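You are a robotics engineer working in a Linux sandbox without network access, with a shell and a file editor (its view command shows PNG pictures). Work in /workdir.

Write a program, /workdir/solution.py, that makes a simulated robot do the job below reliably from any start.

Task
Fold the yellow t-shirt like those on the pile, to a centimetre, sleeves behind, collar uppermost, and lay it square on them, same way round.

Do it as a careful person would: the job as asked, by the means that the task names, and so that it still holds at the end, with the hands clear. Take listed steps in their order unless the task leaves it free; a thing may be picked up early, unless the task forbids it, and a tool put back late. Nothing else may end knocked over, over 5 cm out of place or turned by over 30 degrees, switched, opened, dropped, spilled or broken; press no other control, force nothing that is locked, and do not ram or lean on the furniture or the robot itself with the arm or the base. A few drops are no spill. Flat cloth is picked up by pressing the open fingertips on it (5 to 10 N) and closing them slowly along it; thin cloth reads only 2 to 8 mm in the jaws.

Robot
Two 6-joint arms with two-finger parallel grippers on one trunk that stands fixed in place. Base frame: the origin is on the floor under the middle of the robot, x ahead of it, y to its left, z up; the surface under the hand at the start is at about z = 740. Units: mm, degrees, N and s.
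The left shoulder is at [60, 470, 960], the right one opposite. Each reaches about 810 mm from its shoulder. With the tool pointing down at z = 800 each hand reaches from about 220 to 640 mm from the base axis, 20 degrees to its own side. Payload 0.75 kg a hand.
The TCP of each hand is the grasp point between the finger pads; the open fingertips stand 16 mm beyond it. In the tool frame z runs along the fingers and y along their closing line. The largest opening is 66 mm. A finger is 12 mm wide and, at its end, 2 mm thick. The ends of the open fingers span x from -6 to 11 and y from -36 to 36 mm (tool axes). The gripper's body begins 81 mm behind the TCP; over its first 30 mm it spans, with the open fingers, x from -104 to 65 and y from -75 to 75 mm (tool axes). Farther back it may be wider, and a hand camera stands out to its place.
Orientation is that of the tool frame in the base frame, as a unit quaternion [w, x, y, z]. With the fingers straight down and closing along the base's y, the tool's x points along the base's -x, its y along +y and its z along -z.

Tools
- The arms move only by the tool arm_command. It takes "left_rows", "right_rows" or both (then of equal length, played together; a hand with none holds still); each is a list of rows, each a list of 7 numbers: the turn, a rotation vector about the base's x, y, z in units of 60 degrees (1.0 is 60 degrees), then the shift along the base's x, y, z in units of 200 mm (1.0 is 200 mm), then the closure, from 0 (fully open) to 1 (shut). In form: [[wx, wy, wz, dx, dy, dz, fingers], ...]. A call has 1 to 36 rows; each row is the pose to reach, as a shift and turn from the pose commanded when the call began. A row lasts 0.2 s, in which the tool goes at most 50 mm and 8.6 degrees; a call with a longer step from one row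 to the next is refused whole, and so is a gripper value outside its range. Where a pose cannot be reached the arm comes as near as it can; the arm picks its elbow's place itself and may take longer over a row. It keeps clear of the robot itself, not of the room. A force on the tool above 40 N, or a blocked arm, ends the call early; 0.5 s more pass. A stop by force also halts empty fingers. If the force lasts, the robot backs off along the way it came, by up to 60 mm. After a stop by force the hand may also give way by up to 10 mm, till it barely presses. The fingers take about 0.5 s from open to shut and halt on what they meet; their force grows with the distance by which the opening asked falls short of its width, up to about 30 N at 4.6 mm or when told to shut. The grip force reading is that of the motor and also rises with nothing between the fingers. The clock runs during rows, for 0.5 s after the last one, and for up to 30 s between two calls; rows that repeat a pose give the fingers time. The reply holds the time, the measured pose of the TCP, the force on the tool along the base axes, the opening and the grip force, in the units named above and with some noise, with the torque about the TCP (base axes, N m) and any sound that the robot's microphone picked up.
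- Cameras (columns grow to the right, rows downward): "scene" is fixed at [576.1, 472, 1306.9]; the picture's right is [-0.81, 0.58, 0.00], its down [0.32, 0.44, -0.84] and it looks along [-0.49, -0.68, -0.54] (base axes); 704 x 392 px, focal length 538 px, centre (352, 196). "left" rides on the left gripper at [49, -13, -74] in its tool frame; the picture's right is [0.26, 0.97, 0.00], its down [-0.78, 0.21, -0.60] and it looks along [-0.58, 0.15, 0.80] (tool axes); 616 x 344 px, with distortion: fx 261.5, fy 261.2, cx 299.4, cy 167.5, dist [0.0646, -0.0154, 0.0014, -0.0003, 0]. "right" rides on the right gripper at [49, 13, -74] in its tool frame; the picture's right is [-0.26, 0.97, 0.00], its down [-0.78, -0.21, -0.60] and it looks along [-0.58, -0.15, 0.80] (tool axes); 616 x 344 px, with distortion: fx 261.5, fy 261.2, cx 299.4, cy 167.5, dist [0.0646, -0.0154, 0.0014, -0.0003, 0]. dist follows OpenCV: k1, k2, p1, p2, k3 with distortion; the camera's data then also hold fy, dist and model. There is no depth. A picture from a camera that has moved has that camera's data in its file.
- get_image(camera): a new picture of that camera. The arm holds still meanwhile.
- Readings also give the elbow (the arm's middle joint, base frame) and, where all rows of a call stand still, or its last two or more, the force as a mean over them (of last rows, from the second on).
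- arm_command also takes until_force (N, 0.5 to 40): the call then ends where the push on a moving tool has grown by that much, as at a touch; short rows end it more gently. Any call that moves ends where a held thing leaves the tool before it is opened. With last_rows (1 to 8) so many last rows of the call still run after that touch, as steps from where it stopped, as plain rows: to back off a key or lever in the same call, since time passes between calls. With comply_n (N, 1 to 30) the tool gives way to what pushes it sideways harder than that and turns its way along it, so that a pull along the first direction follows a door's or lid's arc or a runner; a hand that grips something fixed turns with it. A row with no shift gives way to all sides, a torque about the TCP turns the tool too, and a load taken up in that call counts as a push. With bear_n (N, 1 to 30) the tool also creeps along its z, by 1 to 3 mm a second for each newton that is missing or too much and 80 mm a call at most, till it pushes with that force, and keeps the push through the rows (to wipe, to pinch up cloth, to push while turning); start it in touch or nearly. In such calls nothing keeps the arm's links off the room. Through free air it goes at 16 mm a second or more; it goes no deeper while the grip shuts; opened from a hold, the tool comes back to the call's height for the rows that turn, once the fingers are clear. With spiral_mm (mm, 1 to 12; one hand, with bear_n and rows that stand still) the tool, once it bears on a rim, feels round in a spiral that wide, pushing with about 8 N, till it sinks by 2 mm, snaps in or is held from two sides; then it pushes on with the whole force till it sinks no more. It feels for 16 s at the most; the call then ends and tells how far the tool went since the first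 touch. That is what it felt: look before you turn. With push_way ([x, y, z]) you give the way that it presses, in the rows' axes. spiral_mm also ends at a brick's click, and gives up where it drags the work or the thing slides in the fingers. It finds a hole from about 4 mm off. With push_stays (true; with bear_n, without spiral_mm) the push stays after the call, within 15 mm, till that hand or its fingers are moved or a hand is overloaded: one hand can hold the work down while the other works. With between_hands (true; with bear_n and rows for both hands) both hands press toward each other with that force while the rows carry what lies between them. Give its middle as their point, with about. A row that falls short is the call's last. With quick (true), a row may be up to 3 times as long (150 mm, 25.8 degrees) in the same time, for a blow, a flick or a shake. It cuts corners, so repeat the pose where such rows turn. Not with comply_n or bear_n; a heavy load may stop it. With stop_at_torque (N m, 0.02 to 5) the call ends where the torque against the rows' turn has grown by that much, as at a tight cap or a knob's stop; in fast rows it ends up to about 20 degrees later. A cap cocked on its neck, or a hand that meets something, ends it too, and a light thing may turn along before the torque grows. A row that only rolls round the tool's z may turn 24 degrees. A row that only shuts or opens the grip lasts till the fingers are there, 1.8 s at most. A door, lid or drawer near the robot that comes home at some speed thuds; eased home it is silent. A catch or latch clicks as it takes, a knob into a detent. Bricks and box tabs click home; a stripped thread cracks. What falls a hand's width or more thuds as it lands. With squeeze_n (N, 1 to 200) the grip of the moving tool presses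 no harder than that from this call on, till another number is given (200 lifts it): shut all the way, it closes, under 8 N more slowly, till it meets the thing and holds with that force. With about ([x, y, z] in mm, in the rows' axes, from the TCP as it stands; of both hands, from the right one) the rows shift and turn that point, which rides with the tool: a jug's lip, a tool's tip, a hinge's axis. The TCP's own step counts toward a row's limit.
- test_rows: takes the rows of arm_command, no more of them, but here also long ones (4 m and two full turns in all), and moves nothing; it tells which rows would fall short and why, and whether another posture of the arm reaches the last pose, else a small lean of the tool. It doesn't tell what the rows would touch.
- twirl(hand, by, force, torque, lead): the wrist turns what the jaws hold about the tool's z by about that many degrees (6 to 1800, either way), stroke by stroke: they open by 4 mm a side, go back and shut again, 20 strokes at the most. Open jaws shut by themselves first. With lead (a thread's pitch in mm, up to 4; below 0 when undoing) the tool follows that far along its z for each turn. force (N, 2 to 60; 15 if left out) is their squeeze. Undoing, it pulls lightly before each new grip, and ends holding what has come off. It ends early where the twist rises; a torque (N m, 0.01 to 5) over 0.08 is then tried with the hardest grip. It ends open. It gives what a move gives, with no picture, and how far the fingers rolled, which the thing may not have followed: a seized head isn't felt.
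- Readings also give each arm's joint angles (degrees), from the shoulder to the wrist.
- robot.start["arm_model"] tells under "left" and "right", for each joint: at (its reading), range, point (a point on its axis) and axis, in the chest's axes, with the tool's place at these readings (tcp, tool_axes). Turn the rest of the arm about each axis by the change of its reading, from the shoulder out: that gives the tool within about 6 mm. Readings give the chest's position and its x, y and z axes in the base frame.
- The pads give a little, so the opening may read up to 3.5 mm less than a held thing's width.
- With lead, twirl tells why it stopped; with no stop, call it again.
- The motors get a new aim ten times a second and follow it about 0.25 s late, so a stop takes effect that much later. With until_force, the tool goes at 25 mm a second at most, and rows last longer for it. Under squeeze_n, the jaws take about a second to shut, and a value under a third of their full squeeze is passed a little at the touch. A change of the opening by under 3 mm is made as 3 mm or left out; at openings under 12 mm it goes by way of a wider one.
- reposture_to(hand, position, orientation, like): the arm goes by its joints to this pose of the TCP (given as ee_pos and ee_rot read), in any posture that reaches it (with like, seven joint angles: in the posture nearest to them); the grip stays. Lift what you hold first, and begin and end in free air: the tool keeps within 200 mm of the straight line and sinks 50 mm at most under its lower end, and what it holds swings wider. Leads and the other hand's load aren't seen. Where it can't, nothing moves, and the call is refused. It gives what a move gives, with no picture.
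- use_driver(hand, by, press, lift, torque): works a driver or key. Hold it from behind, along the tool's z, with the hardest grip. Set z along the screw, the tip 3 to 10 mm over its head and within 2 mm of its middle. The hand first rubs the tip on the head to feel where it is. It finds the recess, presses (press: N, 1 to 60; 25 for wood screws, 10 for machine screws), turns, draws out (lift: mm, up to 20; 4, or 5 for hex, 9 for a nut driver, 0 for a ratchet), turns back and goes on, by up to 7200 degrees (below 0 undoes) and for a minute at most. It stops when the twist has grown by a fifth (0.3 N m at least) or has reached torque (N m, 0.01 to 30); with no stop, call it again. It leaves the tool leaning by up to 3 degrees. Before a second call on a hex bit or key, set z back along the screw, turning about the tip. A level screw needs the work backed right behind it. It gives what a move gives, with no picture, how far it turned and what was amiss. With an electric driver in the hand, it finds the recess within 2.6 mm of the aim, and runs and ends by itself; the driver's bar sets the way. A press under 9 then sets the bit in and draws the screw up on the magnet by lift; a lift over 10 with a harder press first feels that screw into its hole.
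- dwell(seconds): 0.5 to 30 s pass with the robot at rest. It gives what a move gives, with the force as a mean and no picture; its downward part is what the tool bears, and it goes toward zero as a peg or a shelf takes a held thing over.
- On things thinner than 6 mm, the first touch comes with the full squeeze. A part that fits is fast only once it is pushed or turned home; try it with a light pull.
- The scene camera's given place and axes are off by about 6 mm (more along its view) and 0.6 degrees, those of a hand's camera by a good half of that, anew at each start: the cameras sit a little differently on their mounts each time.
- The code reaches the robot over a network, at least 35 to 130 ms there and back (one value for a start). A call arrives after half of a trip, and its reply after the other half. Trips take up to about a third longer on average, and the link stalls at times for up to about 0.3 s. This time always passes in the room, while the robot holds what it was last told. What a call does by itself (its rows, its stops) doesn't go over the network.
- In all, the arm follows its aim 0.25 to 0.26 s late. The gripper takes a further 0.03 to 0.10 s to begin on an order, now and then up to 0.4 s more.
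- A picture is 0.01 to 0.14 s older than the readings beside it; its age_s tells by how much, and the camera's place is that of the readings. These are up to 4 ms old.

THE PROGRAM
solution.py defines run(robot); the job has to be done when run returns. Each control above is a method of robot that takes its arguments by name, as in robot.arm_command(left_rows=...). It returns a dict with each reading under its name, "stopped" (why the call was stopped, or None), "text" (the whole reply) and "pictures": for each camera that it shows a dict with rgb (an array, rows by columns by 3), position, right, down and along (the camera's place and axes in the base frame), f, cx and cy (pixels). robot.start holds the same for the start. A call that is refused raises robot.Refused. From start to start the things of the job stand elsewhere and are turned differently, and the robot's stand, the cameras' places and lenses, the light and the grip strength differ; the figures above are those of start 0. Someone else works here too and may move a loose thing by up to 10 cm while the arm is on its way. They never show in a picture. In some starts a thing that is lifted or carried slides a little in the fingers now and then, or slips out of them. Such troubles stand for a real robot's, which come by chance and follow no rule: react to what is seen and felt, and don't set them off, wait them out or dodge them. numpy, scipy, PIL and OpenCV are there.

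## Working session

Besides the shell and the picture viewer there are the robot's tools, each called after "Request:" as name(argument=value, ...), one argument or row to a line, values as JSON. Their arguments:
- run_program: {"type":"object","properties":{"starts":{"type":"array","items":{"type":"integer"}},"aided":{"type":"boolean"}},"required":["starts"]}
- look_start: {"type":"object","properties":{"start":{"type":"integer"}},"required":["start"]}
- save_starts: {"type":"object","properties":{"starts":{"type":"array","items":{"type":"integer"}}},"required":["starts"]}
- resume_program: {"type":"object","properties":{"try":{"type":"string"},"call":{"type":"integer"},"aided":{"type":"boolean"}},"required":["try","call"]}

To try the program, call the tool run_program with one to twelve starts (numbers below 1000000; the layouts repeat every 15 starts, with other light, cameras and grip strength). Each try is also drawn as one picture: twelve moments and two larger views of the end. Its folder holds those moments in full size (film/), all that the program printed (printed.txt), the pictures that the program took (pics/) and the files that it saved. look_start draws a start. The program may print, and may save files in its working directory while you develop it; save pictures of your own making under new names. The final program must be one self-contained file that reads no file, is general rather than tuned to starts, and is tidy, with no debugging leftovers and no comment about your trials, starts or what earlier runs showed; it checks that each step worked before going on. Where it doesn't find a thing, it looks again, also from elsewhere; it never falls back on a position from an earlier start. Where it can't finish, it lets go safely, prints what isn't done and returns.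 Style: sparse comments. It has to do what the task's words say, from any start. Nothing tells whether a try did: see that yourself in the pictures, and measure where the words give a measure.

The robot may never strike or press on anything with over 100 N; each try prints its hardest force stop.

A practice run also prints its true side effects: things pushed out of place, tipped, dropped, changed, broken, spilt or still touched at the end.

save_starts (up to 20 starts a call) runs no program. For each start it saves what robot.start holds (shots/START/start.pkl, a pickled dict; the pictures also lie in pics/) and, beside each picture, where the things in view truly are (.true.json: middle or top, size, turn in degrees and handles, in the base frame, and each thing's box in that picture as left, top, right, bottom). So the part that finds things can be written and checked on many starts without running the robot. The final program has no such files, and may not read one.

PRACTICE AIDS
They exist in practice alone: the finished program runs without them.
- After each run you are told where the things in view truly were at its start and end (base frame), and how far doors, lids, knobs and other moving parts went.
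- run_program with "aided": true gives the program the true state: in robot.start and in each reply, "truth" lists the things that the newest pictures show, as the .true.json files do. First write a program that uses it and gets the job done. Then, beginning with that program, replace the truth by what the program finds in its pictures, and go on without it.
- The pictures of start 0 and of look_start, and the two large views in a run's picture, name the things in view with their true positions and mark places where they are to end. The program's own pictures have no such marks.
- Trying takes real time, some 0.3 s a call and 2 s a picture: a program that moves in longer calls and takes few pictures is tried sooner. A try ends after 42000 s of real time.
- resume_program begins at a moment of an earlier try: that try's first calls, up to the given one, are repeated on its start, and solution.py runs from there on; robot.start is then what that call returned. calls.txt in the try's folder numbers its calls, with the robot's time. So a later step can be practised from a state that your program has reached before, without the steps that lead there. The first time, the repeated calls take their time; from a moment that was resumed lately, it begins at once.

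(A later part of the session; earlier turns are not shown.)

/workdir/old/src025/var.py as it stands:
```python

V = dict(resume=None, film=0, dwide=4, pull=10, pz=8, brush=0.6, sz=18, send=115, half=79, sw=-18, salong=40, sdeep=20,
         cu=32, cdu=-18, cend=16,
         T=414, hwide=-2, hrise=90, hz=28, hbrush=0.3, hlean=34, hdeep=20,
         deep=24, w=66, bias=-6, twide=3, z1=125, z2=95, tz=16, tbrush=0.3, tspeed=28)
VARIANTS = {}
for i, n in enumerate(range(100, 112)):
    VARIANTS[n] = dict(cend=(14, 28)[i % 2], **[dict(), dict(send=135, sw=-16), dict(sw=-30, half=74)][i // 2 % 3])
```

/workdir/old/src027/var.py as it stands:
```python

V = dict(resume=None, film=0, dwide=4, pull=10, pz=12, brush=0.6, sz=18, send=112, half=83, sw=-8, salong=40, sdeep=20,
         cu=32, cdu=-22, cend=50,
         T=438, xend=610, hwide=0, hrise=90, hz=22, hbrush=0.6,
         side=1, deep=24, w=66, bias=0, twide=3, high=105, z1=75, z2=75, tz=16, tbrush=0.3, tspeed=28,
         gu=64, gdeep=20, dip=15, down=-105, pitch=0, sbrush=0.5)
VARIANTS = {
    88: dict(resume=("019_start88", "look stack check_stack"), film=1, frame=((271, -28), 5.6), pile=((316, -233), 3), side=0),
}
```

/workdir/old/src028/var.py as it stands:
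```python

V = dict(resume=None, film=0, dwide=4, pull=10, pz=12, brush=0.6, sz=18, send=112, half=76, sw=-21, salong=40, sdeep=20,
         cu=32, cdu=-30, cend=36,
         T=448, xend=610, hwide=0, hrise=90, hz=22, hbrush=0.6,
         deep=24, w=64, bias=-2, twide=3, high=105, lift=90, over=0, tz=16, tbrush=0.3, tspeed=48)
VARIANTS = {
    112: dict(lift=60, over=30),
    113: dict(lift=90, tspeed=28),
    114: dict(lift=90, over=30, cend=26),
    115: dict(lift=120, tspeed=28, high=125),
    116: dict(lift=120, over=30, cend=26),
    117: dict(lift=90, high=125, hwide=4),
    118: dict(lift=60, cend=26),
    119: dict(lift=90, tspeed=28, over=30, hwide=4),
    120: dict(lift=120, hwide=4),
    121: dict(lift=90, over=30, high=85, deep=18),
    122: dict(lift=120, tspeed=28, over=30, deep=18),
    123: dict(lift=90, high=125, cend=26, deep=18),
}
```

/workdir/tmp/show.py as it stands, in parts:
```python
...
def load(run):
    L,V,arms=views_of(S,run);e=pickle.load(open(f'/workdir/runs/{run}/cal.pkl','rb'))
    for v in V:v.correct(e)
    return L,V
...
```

Request:
run_program(
  starts=[125,126,127,128,129,130,131,132,133,134,135,136],
  aided=true,
)

```text
start 125: the program ran to its end; ended at 448 s after 230 calls; force stops 2, the hardest at 46 N; side effects: none; picture: runs/030_start125/film.png
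truly, at the start (base frame, mm): small yellow t-shirt middle [381.0, -4.0, 763.0], its own corners (two of the hem, then the upper outer ends) [[290.0, -11.0, 742.0], [351.0, -79.0, 755.0], [423.0, -99.0, 751.0], [361.0, 101.0, 741.0]], the middle of its top edge [482.0, -53.0, 754.0], 24% lying open; folded small t-shirt middle [326.0, -330.0, 791.0], turned -77.0 degrees; folded small t-shirt middle [325.0, -321.0, 770.0], turned -76.0 degrees; folded small t-shirt middle [321.0, -329.0, 750.0], turned -79.0 degrees
truly, at the end (base frame, mm): small yellow t-shirt middle [331.0, -349.0, 814.0], its own corners (two of the hem, then the upper outer ends) [[399.0, -327.0, 811.0], [390.0, -374.0, 811.0], [338.0, -361.0, 806.0], [382.0, -369.0, 824.0]], the middle of its top edge [426.0, -328.0, 803.0], 29% lying open; folded small t-shirt middle [333.0, -346.0, 791.0], turned -81.0 degrees; folded small t-shirt middle [333.0, -338.0, 770.0], turned -80.0 degrees; folded small t-shirt middle [332.0, -337.0, 750.0], turned -81.0 degrees
smooth_shoulders: the force on the tool passed its limit at 46 N
stacked 191 by 194 mm, 10 mm off the pile's middle

start 126: the program ran to its end; ended at 395 s after 197 calls; force stops 0; side effects: none; picture: runs/030_start126/film.png
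truly, at the start (base frame, mm): small yellow t-shirt middle [433.0, 173.0, 763.0], its own corners (two of the hem, then the upper outer ends) [[346.0, 148.0, 742.0], [419.0, 94.0, 755.0], [494.0, 89.0, 751.0], [392.0, 272.0, 741.0]], the middle of its top edge [542.0, 146.0, 754.0], 24% lying open; folded small t-shirt middle [506.0, -248.0, 791.0], turned -62.0 degrees; folded small t-shirt middle [503.0, -244.0, 770.0], turned -61.0 degrees; folded small t-shirt middle [501.0, -251.0, 750.0], turned -64.0 degrees
truly, at the end (base frame, mm): small yellow t-shirt middle [505.0, -250.0, 813.0], its own corners (two of the hem, then the upper outer ends) [[563.0, -203.0, 808.0], [570.0, -254.0, 810.0], [509.0, -353.0, 816.0], [509.0, -239.0, 806.0]], the middle of its top edge [598.0, -196.0, 797.0], 31% lying open; folded small t-shirt middle [510.0, -257.0, 791.0], turned -63.0 degrees; folded small t-shirt middle [511.0, -256.0, 770.0], turned -63.0 degrees; folded small t-shirt middle [507.0, -257.0, 750.0], turned -64.0 degrees
stacked 194 by 201 mm, 16 mm off the pile's middle

start 127: the program ran to its end; ended at 354 s after 187 calls; force stops 2, the hardest at 47 N; side effects: none; picture: runs/030_start127/film.png
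truly, at the start (base frame, mm): small yellow t-shirt middle [352.0, -69.0, 763.0], its own corners (two of the hem, then the upper outer ends) [[262.0, -82.0, 742.0], [328.0, -146.0, 755.0], [401.0, -161.0, 751.0], [324.0, 35.0, 741.0]], the middle of its top edge [457.0, -110.0, 754.0], 24% lying open; folded small t-shirt middle [444.0, -279.0, 791.0], turned -63.0 degrees; folded small t-shirt middle [441.0, -275.0, 770.0], turned -62.0 degrees; folded small t-shirt middle [439.0, -281.0, 750.0], turned -64.0 degrees
truly, at the end (base frame, mm): small yellow t-shirt middle [453.0, -282.0, 815.0], its own corners (two of the hem, then the upper outer ends) [[510.0, -218.0, 808.0], [498.0, -265.0, 812.0], [462.0, -324.0, 813.0], [502.0, -298.0, 826.0]], the middle of its top edge [540.0, -238.0, 802.0], 27% lying open; folded small t-shirt middle [449.0, -274.0, 791.0], turned -61.0 degrees; folded small t-shirt middle [453.0, -273.0, 770.0], turned -61.0 degrees; folded small t-shirt middle [451.0, -275.0, 750.0], turned -61.0 degrees
smooth_shoulders: the force on the tool passed its limit at 47 N
stacked 193 by 163 mm, 8 mm off the pile's middle

start 128: the program ran to its end; ended at 400 s after 204 calls; force stops 1, the hardest at 42 N; side effects: none; picture: runs/030_start128/film.png
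truly, at the start (base frame, mm): small yellow t-shirt middle [403.0, -7.0, 763.0], its own corners (two of the hem, then the upper outer ends) [[312.0, -12.0, 742.0], [371.0, -82.0, 755.0], [443.0, -103.0, 751.0], [384.0, 99.0, 741.0]], the middle of its top edge [503.0, -58.0, 754.0], 24% lying open; folded small t-shirt middle [436.0, -234.0, 791.0], turned -99.0 degrees; folded small t-shirt middle [437.0, -229.0, 770.0], turned -97.0 degrees; folded small t-shirt middle [430.0, -234.0, 750.0], turned -100.0 degrees
truly, at the end (base frame, mm): small yellow t-shirt middle [435.0, -247.0, 815.0], its own corners (two of the hem, then the upper outer ends) [[514.0, -247.0, 815.0], [495.0, -255.0, 811.0], [458.0, -204.0, 810.0], [473.0, -291.0, 824.0]], the middle of its top edge [531.0, -257.0, 803.0], 26% lying open; folded small t-shirt middle [430.0, -242.0, 791.0], turned -93.0 degrees; folded small t-shirt middle [433.0, -244.0, 770.0], turned -93.0 degrees; folded small t-shirt middle [427.0, -242.0, 750.0], turned -94.0 degrees
pinch: the force on the tool passed its limit at 42 N; closing with less pressure
stacked 188 by 164 mm, 12 mm off the pile's middle

start 129: the program ran to its end; ended at 386 s after 210 calls; force stops 0; side effects: none; picture: runs/030_start129/film.png
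truly, at the start (base frame, mm): small yellow t-shirt middle [350.0, 28.0, 763.0], its own corners (two of the hem, then the upper outer ends) [[259.0, 19.0, 742.0], [322.0, -47.0, 755.0], [395.0, -65.0, 751.0], [327.0, 133.0, 741.0]], the middle of its top edge [453.0, -17.0, 754.0], 24% lying open; folded small t-shirt middle [341.0, -170.0, 791.0], turned -106.0 degrees; folded small t-shirt middle [341.0, -166.0, 770.0], turned -105.0 degrees; folded small t-shirt middle [334.0, -170.0, 750.0], turned -107.0 degrees; shallow washing basket middle [720.0, 495.0, 767.0], turned -84.0 degrees
truly, at the end (base frame, mm): small yellow t-shirt middle [354.0, -176.0, 814.0], its own corners (two of the hem, then the upper outer ends) [[439.0, -178.0, 806.0], [410.0, -210.0, 817.0], [357.0, -179.0, 806.0], [380.0, -200.0, 819.0]], the middle of its top edge [448.0, -198.0, 802.0], 29% lying open; folded small t-shirt middle [353.0, -173.0, 791.0], turned -102.0 degrees; folded small t-shirt middle [356.0, -178.0, 770.0], turned -103.0 degrees; folded small t-shirt middle [355.0, -179.0, 750.0], turned -104.0 degrees
stacked 190 by 198 mm, 12 mm off the pile's middle

start 130: the program ran to its end; ended at 73 s after 24 calls; force stops 0; side effects: none; picture: runs/030_start130/film.png
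truly, at the start (base frame, mm): small yellow t-shirt middle [425.0, -96.0, 763.0], its own corners (two of the hem, then the upper outer ends) [[334.0, -102.0, 742.0], [394.0, -171.0, 755.0], [466.0, -192.0, 751.0], [406.0, 9.0, 741.0]], the middle of its top edge [525.0, -146.0, 754.0], 24% lying open; folded small t-shirt middle [504.0, -377.0, 791.0], turned -88.0 degrees; folded small t-shirt middle [505.0, -371.0, 770.0], turned -87.0 degrees; folded small t-shirt middle [500.0, -378.0, 750.0], turned -90.0 degrees
truly, at the end (base frame, mm): small yellow t-shirt middle [425.0, -96.0, 763.0], its own corners (two of the hem, then the upper outer ends) [[334.0, -102.0, 742.0], [394.0, -171.0, 755.0], [466.0, -192.0, 751.0], [406.0, 9.0, 741.0]], the middle of its top edge [525.0, -146.0, 754.0], 24% lying open; folded small t-shirt middle [504.0, -377.0, 791.0], turned -88.0 degrees; folded small t-shirt middle [505.0, -371.0, 770.0], turned -87.0 degrees; folded small t-shirt middle [500.0, -378.0, 750.0], turned -90.0 degrees
Not done: the cameras can't be set against the table

start 131: the program ran to its end; ended at 323 s after 171 calls; force stops 0; side effects: none; picture: runs/030_start131/film.png
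truly, at the start (base frame, mm): small yellow t-shirt middle [390.0, 34.0, 763.0], its own corners (two of the hem, then the upper outer ends) [[299.0, 42.0, 742.0], [348.0, -35.0, 755.0], [416.0, -67.0, 751.0], [387.0, 141.0, 741.0]], the middle of its top edge [482.0, -31.0, 754.0], 24% lying open; folded small t-shirt middle [472.0, -287.0, 791.0], turned -59.0 degrees; folded small t-shirt middle [468.0, -286.0, 770.0], turned -58.0 degrees; folded small t-shirt middle [467.0, -292.0, 750.0], turned -61.0 degrees
truly, at the end (base frame, mm): small yellow t-shirt middle [465.0, -294.0, 815.0], its own corners (two of the hem, then the upper outer ends) [[514.0, -208.0, 807.0], [509.0, -275.0, 814.0], [458.0, -289.0, 806.0], [516.0, -326.0, 824.0]], the middle of its top edge [547.0, -252.0, 809.0], 25% lying open; folded small t-shirt middle [465.0, -292.0, 791.0], turned -62.0 degrees; folded small t-shirt middle [467.0, -292.0, 770.0], turned -61.0 degrees; folded small t-shirt middle [464.0, -294.0, 750.0], turned -63.0 degrees
stacked 186 by 157 mm, 5 mm off the pile's middle

start 132: the program ran to its end; ended at 516 s after 261 calls; force stops 0; side effects: none; picture: runs/030_start132/film.png
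truly, at the start (base frame, mm): small yellow t-shirt middle [314.0, -13.0, 763.0], its own corners (two of the hem, then the upper outer ends) [[234.0, -56.0, 742.0], [318.0, -94.0, 755.0], [392.0, -82.0, 751.0], [252.0, 75.0, 741.0]], the middle of its top edge [426.0, -15.0, 754.0], 24% lying open; folded small t-shirt middle [366.0, -243.0, 791.0], turned -87.0 degrees; folded small t-shirt middle [367.0, -236.0, 770.0], turned -86.0 degrees; folded small t-shirt middle [362.0, -244.0, 750.0], turned -89.0 degrees
truly, at the end (base frame, mm): small yellow t-shirt middle [460.0, 25.0, 745.0], its own corners (two of the hem, then the upper outer ends) [[642.0, 167.0, 751.0], [641.0, -113.0, 742.0], [378.0, -185.0, 751.0], [361.0, 239.0, 752.0]], the middle of its top edge [296.0, 20.0, 742.0], 90% lying open; folded small t-shirt middle [368.0, -275.0, 791.0], turned -87.0 degrees; folded small t-shirt middle [370.0, -270.0, 770.0], turned -86.0 degrees; folded small t-shirt middle [365.0, -274.0, 750.0], turned -88.0 degrees
smooth_shoulders: the shirt doesn't lie flat
smooth_shoulders: the shirt doesn't lie flat
lay_flat: smooth_shoulders failed
lay_flat: the shirt doesn't lie flat
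Not done: lay_flat failed

start 133: the program ran to its end; ended at 483 s after 255 calls; force stops 0; side effects: none; picture: runs/030_start133/film.png
truly, at the start (base frame, mm): small yellow t-shirt middle [367.0, -86.0, 763.0], its own corners (two of the hem, then the upper outer ends) [[276.0, -89.0, 742.0], [334.0, -160.0, 755.0], [406.0, -183.0, 751.0], [352.0, 20.0, 741.0]], the middle of its top edge [467.0, -139.0, 754.0], 24% lying open; folded small t-shirt middle [457.0, -324.0, 791.0], turned -121.0 degrees; folded small t-shirt middle [455.0, -320.0, 770.0], turned -120.0 degrees; folded small t-shirt middle [446.0, -320.0, 750.0], turned -123.0 degrees
truly, at the end (base frame, mm): small yellow t-shirt middle [457.0, -333.0, 817.0], its own corners (two of the hem, then the upper outer ends) [[538.0, -318.0, 806.0], [496.0, -370.0, 816.0], [493.0, -305.0, 812.0], [467.0, -399.0, 824.0]], the middle of its top edge [537.0, -385.0, 807.0], 26% lying open; folded small t-shirt middle [457.0, -323.0, 791.0], turned -113.0 degrees; folded small t-shirt middle [453.0, -324.0, 770.0], turned -110.0 degrees; folded small t-shirt middle [454.0, -324.0, 750.0], turned -108.0 degrees
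fold_hem: the right hand caught no cloth
fold_hem: the shirt doesn't lie where it should
stacked 184 by 183 mm, 9 mm off the pile's middle

start 134: the program ran to its end; ended at 388 s after 201 calls; force stops 0; side effects: none; picture: runs/030_start134/film.png
truly, at the start (base frame, mm): small yellow t-shirt middle [343.0, -44.0, 763.0], its own corners (two of the hem, then the upper outer ends) [[254.0, -27.0, 742.0], [295.0, -109.0, 755.0], [359.0, -147.0, 751.0], [352.0, 63.0, 741.0]], the middle of its top edge [428.0, -118.0, 754.0], 24% lying open; folded small t-shirt middle [353.0, -411.0, 791.0], turned -90.0 degrees; folded small t-shirt middle [354.0, -406.0, 770.0], turned -89.0 degrees; folded small t-shirt middle [349.0, -412.0, 750.0], turned -92.0 degrees
truly, at the end (base frame, mm): small yellow t-shirt middle [358.0, -421.0, 816.0], its own corners (two of the hem, then the upper outer ends) [[422.0, -375.0, 807.0], [387.0, -428.0, 810.0], [363.0, -441.0, 816.0], [405.0, -451.0, 829.0]], the middle of its top edge [454.0, -413.0, 801.0], 26% lying open; folded small t-shirt middle [355.0, -416.0, 791.0], turned -87.0 degrees; folded small t-shirt middle [356.0, -409.0, 770.0], turned -86.0 degrees; folded small t-shirt middle [352.0, -412.0, 750.0], turned -88.0 degrees
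stacked 187 by 162 mm, 10 mm off the pile's middle

start 135: the program ran to its end; ended at 373 s after 200 calls; force stops 5, the hardest at 40 N; side effects: none; picture: runs/030_start135/film.png
truly, at the start (base frame, mm): small yellow t-shirt middle [336.0, 7.0, 763.0], its own corners (two of the hem, then the upper outer ends) [[245.0, 19.0, 742.0], [291.0, -60.0, 755.0], [357.0, -94.0, 751.0], [338.0, 114.0, 741.0]], the middle of its top edge [425.0, -61.0, 754.0], 24% lying open; folded small t-shirt middle [333.0, -369.0, 791.0], turned -93.0 degrees; folded small t-shirt middle [334.0, -365.0, 770.0], turned -92.0 degrees; folded small t-shirt middle [328.0, -370.0, 750.0], turned -94.0 degrees
truly, at the end (base frame, mm): small yellow t-shirt middle [465.0, 38.0, 751.0], its own corners (two of the hem, then the upper outer ends) [[652.0, 11.0, 746.0], [619.0, 7.0, 766.0], [359.0, 82.0, 775.0], [376.0, 7.0, 763.0]], the middle of its top edge [295.0, 60.0, 742.0], 37% lying open; folded small t-shirt middle [333.0, -369.0, 791.0], turned -93.0 degrees; folded small t-shirt middle [334.0, -365.0, 770.0], turned -92.0 degrees; folded small t-shirt middle [328.0, -370.0, 750.0], turned -94.0 degrees
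smooth_shoulders: the force on the tool passed its limit at 40 N
smooth_shoulders: the force on the tool passed its limit at 40 N
lay_flat: smooth_shoulders failed
fold_hem: the shirt doesn't lie where it should
fold_hem: the shirt doesn't lie where it should
fold_hem: the shirt doesn't lie where it should
Not done: fold_hem failed

start 136: the program ran to its end; ended at 382 s after 200 calls; force stops 0; side effects: none; picture: runs/030_start136/film.png
truly, at the start (base frame, mm): small yellow t-shirt middle [391.0, 152.0, 763.0], its own corners (two of the hem, then the upper outer ends) [[305.0, 124.0, 742.0], [381.0, 72.0, 755.0], [456.0, 70.0, 751.0], [347.0, 250.0, 741.0]], the middle of its top edge [501.0, 129.0, 754.0], 24% lying open; folded small t-shirt middle [544.0, -160.0, 791.0], turned -78.0 degrees; folded small t-shirt middle [544.0, -151.0, 770.0], turned -77.0 degrees; folded small t-shirt middle [540.0, -159.0, 750.0], turned -80.0 degrees
truly, at the end (base frame, mm): small yellow t-shirt middle [523.0, 24.0, 755.0], its own corners (two of the hem, then the upper outer ends) [[580.0, 39.0, 748.0], [582.0, 1.0, 753.0], [521.0, 20.0, 745.0], [563.0, -13.0, 765.0]], the middle of its top edge [627.0, 36.0, 749.0], 27% lying open; folded small t-shirt middle [539.0, -170.0, 791.0], turned -67.0 degrees; folded small t-shirt middle [539.0, -170.0, 770.0], turned -66.0 degrees; folded small t-shirt middle [534.0, -172.0, 750.0], turned -69.0 degrees
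Not done: the pile can't be brought into reach of both hands
```

```bash
cd /workdir; cat > tmp/sum.sh <<'EOP'
cd /workdir; for d in runs/$1_*; do echo "== ${d#*start} $(head -1 $d/notes.txt | tr -d "'{}")"; grep -E "^(${2:-short|packet|BOX|TRUE|resync|   STOP})" $d/notes.txt | sed -E 's/^(packet \[[^]]*\] [-0-9]+ [-0-9]+ L [0-9]+ W [0-9]+).*/\1/; s/ own \[\[.*\]\] neck/ neck/; s/slab z 791 corners //; s/\.0//g; s/^resync (.).*/resync \1/' | cut -c1-100 | uniq | tr '\n' ';'; grep '^widths' $d/notes.txt | tail -1 | sed 's/\.[0-9]*//g; s/  */ /g'; done
EOP
sh tmp/sum.sh 030; python tmp/show.py 6 1.0 packet0,STACK $(cd runs; ls -d 030_*)
```

```text
== 125 cz: 5
short 0 [72. 69.];short 1 [21. 10.];   STOPPED stopped in row 6 (right hand): the force on the tool passed its limit at 46 N (the readin;   STOPPED stopped in row 8 (left hand): the force on the tool passed its limit at 40 N (the reading;short 0 [16. 13.];short 1 [14.  9.];short 2 [14. 10.];short 3 [14. 11.];resync r;packet [540.  50.] 11 8 L 186 W 162;packet [541.  50.] 11 8 L 185 W 161;packet [ 354. -222.] 13 8 L 191 W 194;TRUE [[93, -84], [87, 87], [-83, 80], [-98, -80]] neck [94, 4] top 836;BOX u -96 101 w -99 110 slab2 [0. 0.];widths [81 77 80 83 86 88 ] [72 71 67 62 55 48 ]
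== 126 cz: 7, hbrush: 1.0
short 0 [71. 64.];short 1 [16. 12.];short 2 [10. 10.];packet [535.  20.] 10 6 L 187 W 181;packet [536.  20.] 9 6 L 187 W 180;packet [ 482. -199.] 28 6 L 194 W 201;TRUE [[117, -31], [79, 109], [-82, 90], [-82, -70]] neck [103, 18] top 838;BOX u -80 117 w -96 115 slab2 [0. 0.];widths [83 81 75 75 71 68] [75 82 77 69 69 64 ]
== 127 cz: 5, hrise: 120
short 0 [60. 56.];   STOPPED stopped in row 6 (right hand): the force on the tool passed its limit at 47 N (the readin;   STOPPED stopped in row 7 (left hand): the force on the tool passed its limit at 40 N (the reading;short 0 [10.  5.];short 1 [8. 5.];packet [534.  49.] 6 4 L 184 W 156;packet [535.  48.] 5 4 L 185 W 155;packet [ 432. -223.] 31 4 L 193 W 163;TRUE [[98, -86], [84, 77], [-84, 70], [-95, -77]] neck [95, -14] top 839;BOX u -89 109 w -98 71 slab2 [0. 0.];widths [81 76 79 86 91 94] [68 69 65 61 54 47]
== 128 cz: 7
short 0 [61. 56.];short 1 [44. 17.];short 2 [10.  9.];packet [543.  32.] 5 2 L 184 W 153;packet [543.  33.] 4 2 L 182 W 153;   STOPPED stopped in row 2 (left hand): the force on the tool passed its limit at 42 N (the reading;packet [ 435. -214.] 20 2 L 188 W 164;TRUE [[95, -85], [83, 82], [-78, 72], [-77, -78]] neck [101, -9] top 835;BOX u -83 110 w -108 74 slab2 [0. 0.];widths [86 78 76 74 72 74 ] [67 67 69 72 67 63]
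== 129 cz: 5, hbrush: 1.0
short 0 [73. 65.];short 1 [12.  5.];short 2 [9. 9.];packet [531.  26.] 2 2 L 181 W 172;packet [531.  26.] 3 2 L 180 W 173;packet [ 352. -219.] 6 2 L 190 W 198;TRUE [[95, -88], [86, 90], [-77, 92], [-89, -80]] neck [97, -5] top 837;BOX u -90 109 w -92 111 slab2 [0. 0.];widths [86 87 82 79 71 61] [66 70 73 73 68 60 ]
== 130 cz: 7, hrise: 120
== 131 cz: 5, sw: (-32, -40), roll: 46
short 0 [68. 62.];short 1 [6. 0.];resync r;packet [542.  31.] 7 6 L 182 W 153;packet [542.  30.] 7 6 L 184 W 154;packet [ 424. -224.] 27 6 L 186 W 157;TRUE [[92, -76], [90, 76], [-89, 72], [-90, -76]] neck [91, -5] top 835;BOX u -92 97 w -77 85 slab2 [0. 0.];widths [74 72 69 72 75 74] [68 68 67 66 65 63 ]
== 132 cz: 7, hbrush: 1.0, sw: (-32, -40), roll: 46
short 0 [66. 61.];short 1 [21. 11.];short 2 [20. 14.];short 3 [23. 19.];short 0 [23. 18.];short 1 [23. 21.];short 2 [20. 22.];short 3 [20. 20.];short 0 [29.  9.];short 1 [21.  7.];short 2 [20.  8.];short 3 [19.  8.];== 133 cz: 5, hrise: 120, sw: (-32, -40), roll: 46
short 0 [70. 64.];short 1 [9. 5.];short 2 [9. 8.];packet [530.   2.] -5 -6 L 176 W 154;resync r;packet [530.   1.] -5 -6 L 177 W 152;packet [ 336. -208.] -9 -6 L 184 W 183;TRUE [[84, 77], [-79, 66], [-81, -76], [97, -91]] neck [98, -26] top 842;BOX u -86 105 w -104 88 slab2 [0. 0.];widths [71 82 70 51 34 9 ] [52 59 67 72 75 73]
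== 134 cz: 7, sw: (-32, -40), roll: 46
short 0 [58. 56.];short 1 [16.  7.];short 2 [15.  6.];short 3 [15.  6.];packet [540.  37.] 6 5 L 190 W 156;packet [540.  37.] 4 5 L 190 W 157;packet [ 346. -267.] 17 5 L 187 W 162;TRUE [[101, -84], [89, 84], [-84, 72], [-87, -72]] neck [98, -1] top 840;BOX u -78 114 w -87 84 slab2 [0. 0.];widths [79 76 75 80 83 86 ] [66 63 66 63 59 55]
== 135 cz: 5, hbrush: 1.0, sw: (-32, -40), roll: 46
short 0 [64. 60.];   STOPPED stopped in row 4 (right hand): the force on the tool passed its limit at 40 N (the readin;   STOPPED stopped in row 7 (left hand): the force on the tool passed its limit at 40 N (the reading;short 0 [8. 7.];   STOPPED stopped in row 4 (right hand): the force on the tool passed its limit at 40 N (the readin;   STOPPED stopped in row 6 (left hand): the force on the tool passed its limit at 40 N (the reading;   STOPPED stopped in row 2 (left hand): the force on the tool passed its limit at 40 N (the reading;short 0 [2. 4.];resync l;widths [93 88 77 65 51 44 ] [38 39 43 48 48 41]
== 136 cz: 7, hrise: 120, sw: (-32, -40), roll: 46
short 0 [71. 65.];short 1 [11.  4.];short 2 [11.  5.];packet [531.  24.] 6 7 L 188 W 164;widths [76 72 64 69 72 71 ] [70 76 78 76 65 55]
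```

View /workdir/tmp/a.png

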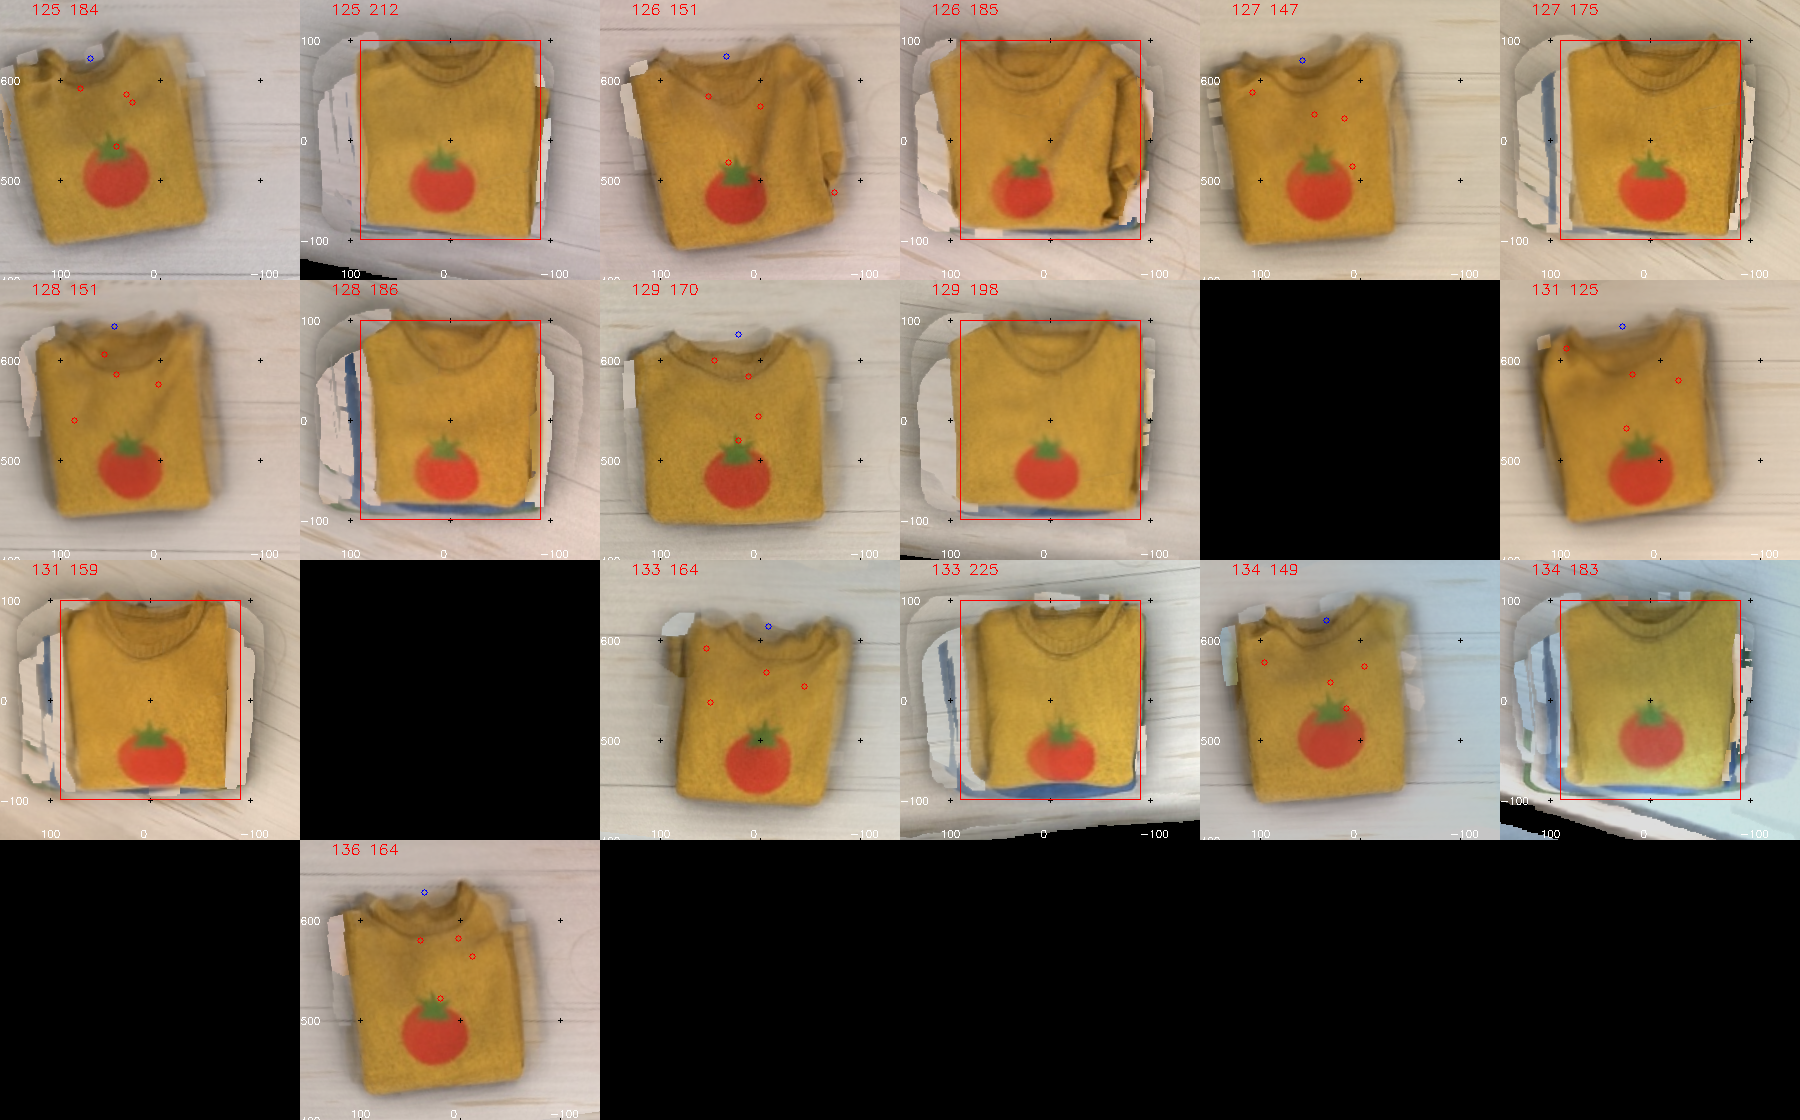

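```bash
cd /workdir; cp -r src old/src030; echo 130; grep -E '^(cal|home)' runs/030_start130/notes.txt; grep -h '^cal' runs/0{25,28,30}_*/notes.txt | tr '\n' ' '; for k in 125 135; do echo $k; grep -B5 -A3 -m1 STOPPED runs/030_start$k/notes.txt | cut -c1-135; done; echo 136; sed -n '/^packet/,$p' runs/030_start136/notes.txt | grep -E '^(push|pile seen|SHIFT)' | cut -c1-150; python - <<'EOP'
import pickle,cv2,numpy as np
L=pickle.load(open('/workdir/runs/030_start130/log.pkl','rb'))
ims=[cv2.resize(cv2.imdecode(list(d['pictures'].values())[0]['rgb'],1)[...,::-1],(462,258)) for d in L[1:] if d['tag']=='get_image']
print(len(ims));cv2.imwrite('/workdir/tmp/b.png',np.vstack([np.hstack(ims[i:i+4]) for i in (0,4)]))
EOP
```

```text
130
cal 3
cal 26
cal 733 cal 838 cal 846 cal 506 cal 698 cal 813 cal 761 cal 816 cal 779 cal 930 cal 517 cal 700 cal 690 cal 842 cal 804 cal 677 cal 895 cal 961 cal 721 cal 785 cal 594 cal 580 cal 869 cal 887 cal 681 cal 744 cal 753 cal 844 cal 748 cal 3 cal 26 cal 841 cal 884 cal 679 cal 649 cal 661 cal 644 125
[74] t=151.0 r=24 rows=5 | l [268 207 942] F[ 5 -5  0] o65.9 | r [579 -47 867] F[ 8  5 -6] o0.0
[75] t=154.4 r=8 rows=12 | l [585  -5 851] F[-6  5  4] o0.0 | r [ 411 -201  933] F[ 7  5 -1] o65.9
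[76] t=156.0 r=18 rows=5 | l [593 -10 760] F[-6  5 17] o0.0
[77] t=159.1 r=57 rows=12 | r [409 -26 788] F[ 8  5 15] o65.9
[78] t=160.8 r=32 rows=19 | r [426  -9 787] F[ -7 -10   1] o65.9
   STOPPED stopped in row 6 (right hand): the force on the tool passed its limit at 46 N (the readings are from after the stop) (hand o
[79] t=163.2 r=35 rows=8 | l [580  -2 781] F[ 3  0 -1] o33.0 | r [426  -8 841] F[4 4 1] o33.0
   STOPPED stopped in row 8 (left hand): the force on the tool passed its limit at 40 N (the readings are from after the stop); the com
[80] t=164.5 r=3 rows=2 | l [577   2 821] F[ 5 -3 -5] o33.0 | r [425  -9 892] F[-4 -6 -4] o33.0
135
[58] t=124.1 r=27 rows=5 | l [275 193 935] F[ 4 -5 -1] o65.9 | r [595 -63 862] F[ 9  5 -4] o0.0
[59] t=127.3 r=8 rows=12 | l [576  -8 837] F[-6  5  3] o0.0 | r [ 409 -210  925] F[ 7  5 -3] o65.9
[60] t=128.9 r=20 rows=5 | l [586 -14 752] F[-6  5 20] o0.0
[61] t=132.0 r=77 rows=12 | r [416 -36 788] F[ 9  5 19] o65.9
[62] t=133.4 r=36 rows=19 | r [427 -25 786] F[-3 -3  2] o65.9
   STOPPED stopped in row 4 (right hand): the force on the tool passed its limit at 40 N (the readings are from after the stop) (hand o
[63] t=135.5 r=61 rows=8 | l [577 -12 754] F[-2  3  2] o33.1 | r [426 -26 812] F[1 1 2] o33.1
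   STOPPED stopped in row 7 (left hand): the force on the tool passed its limit at 40 N (the readings are from after the stop); the com
[64] t=136.5 r=26 rows=2 | l [578 -12 799] F[ 6 -6 -8] o33.1 | r [422 -28 848] F[ 0  1 -4] o33.1
136
pile seen [ 615. -341.] 3 1.5 1.0
push right (664.1-429.1j) (659.2-329.2j) 108.4 (589.3-267.7j) 34.0
pile seen [ 588. -258.] 33 1.3 1.0
push right (489-214.5j) (494.8-228.3j) 305.9 (592.8-264.5j) 39.2
pile seen [ 591. -259.] 34 1.6 1.0
push right (490.7-217.3j) (491.7-232.2j) 306.5 (594.5-264.3j) 39.4
pile seen [ 595. -264.] 38 1.6 1.0
push right (662.3-325.9j) (546.7-278.4j) 121.0 (535.8-183.4j) 24.4
pile seen [ 544. -184.] 23 1.4 1.0
push right (565.5-272.5j) (567.4-257.6j) 111.9 (539.6-171.9j) 21.0
pile seen [ 541. -173.] 23 1.3 1.0
SHIFTED 27
SHIFTED -3
15
```

View /workdir/tmp/b.png

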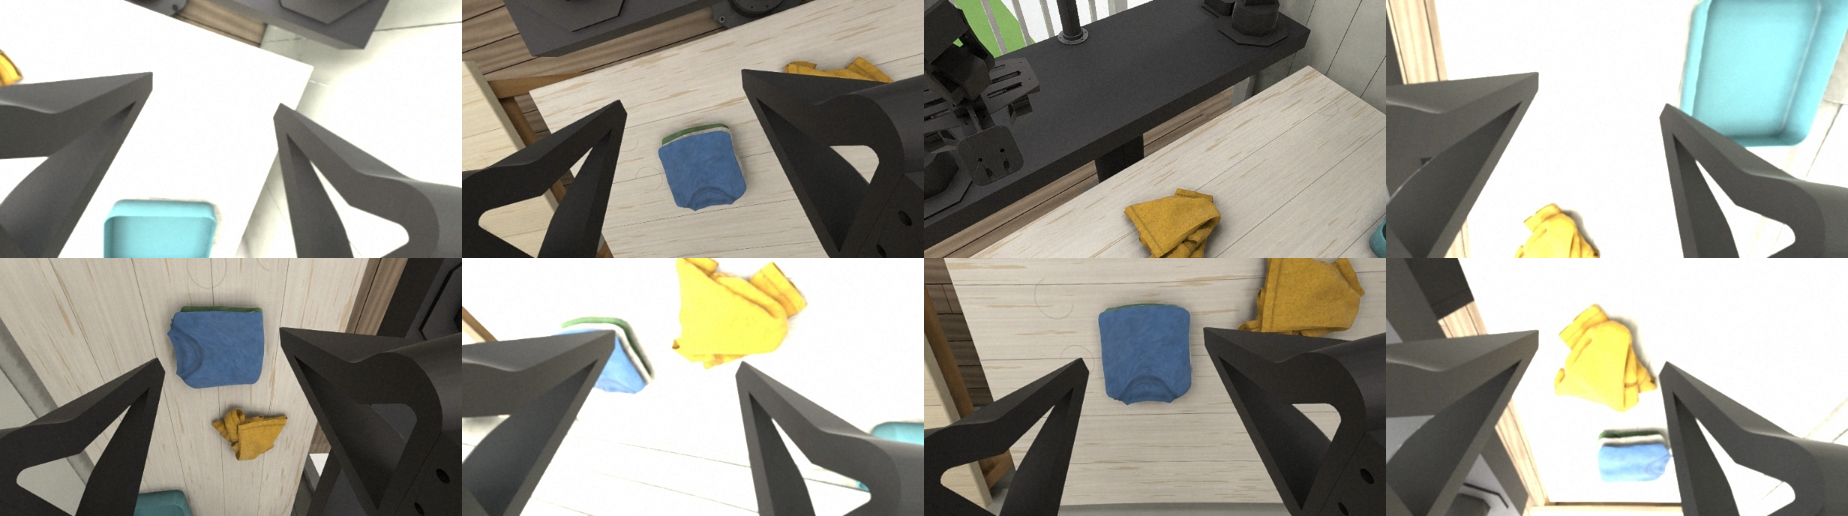

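```bash
cd /workdir; ls; wc -l src/*; cat mk.sh; cat src/var.py
```

```text
dev
mk.sh
old
pics
runs
shots
solution.py
src
start0
tmp
  236 src/core.py
   80 src/dbg.py
  464 src/job.py
  111 src/prim.py
  101 src/push.py
  146 src/see.py
  147 src/shape.py
    8 src/var.py
 1293 total
cd /workdir/src
if [ "$1" = final ]; then cat core.py see.py shape.py prim.py push.py job.py | grep -v '#D$' > ../solution.py
else cat core.py see.py shape.py prim.py push.py job.py dbg.py var.py > ../solution.py; fi

V = dict(resume=None, film=0, dwide=4, pull=10, pz=12, brush=0.6, sz=18, send=112, sw=(-26, -34), salong=40, sdeep=20,
         cw=48, cz=5, hemu=38, hemw=86, roll=38, hdu=3, widest=104,
         T=432, xend=610, hwide=0, hrise=90, hz=22, hbrush=0.6, hspeed=35,
         deep=24, w=64, bias=-8, twide=3, high=105, lift=90, tz=16, tbrush=0.3, tspeed=40)
VARIANTS = {}
for i, n in enumerate(range(125, 137)):
    VARIANTS[n] = dict(cz=(5, 7)[i % 2], **[dict(), dict(hbrush=1.0), dict(hrise=120)][i % 3], **[dict(), dict(sw=(-32, -40), roll=46)][i // 6])
```

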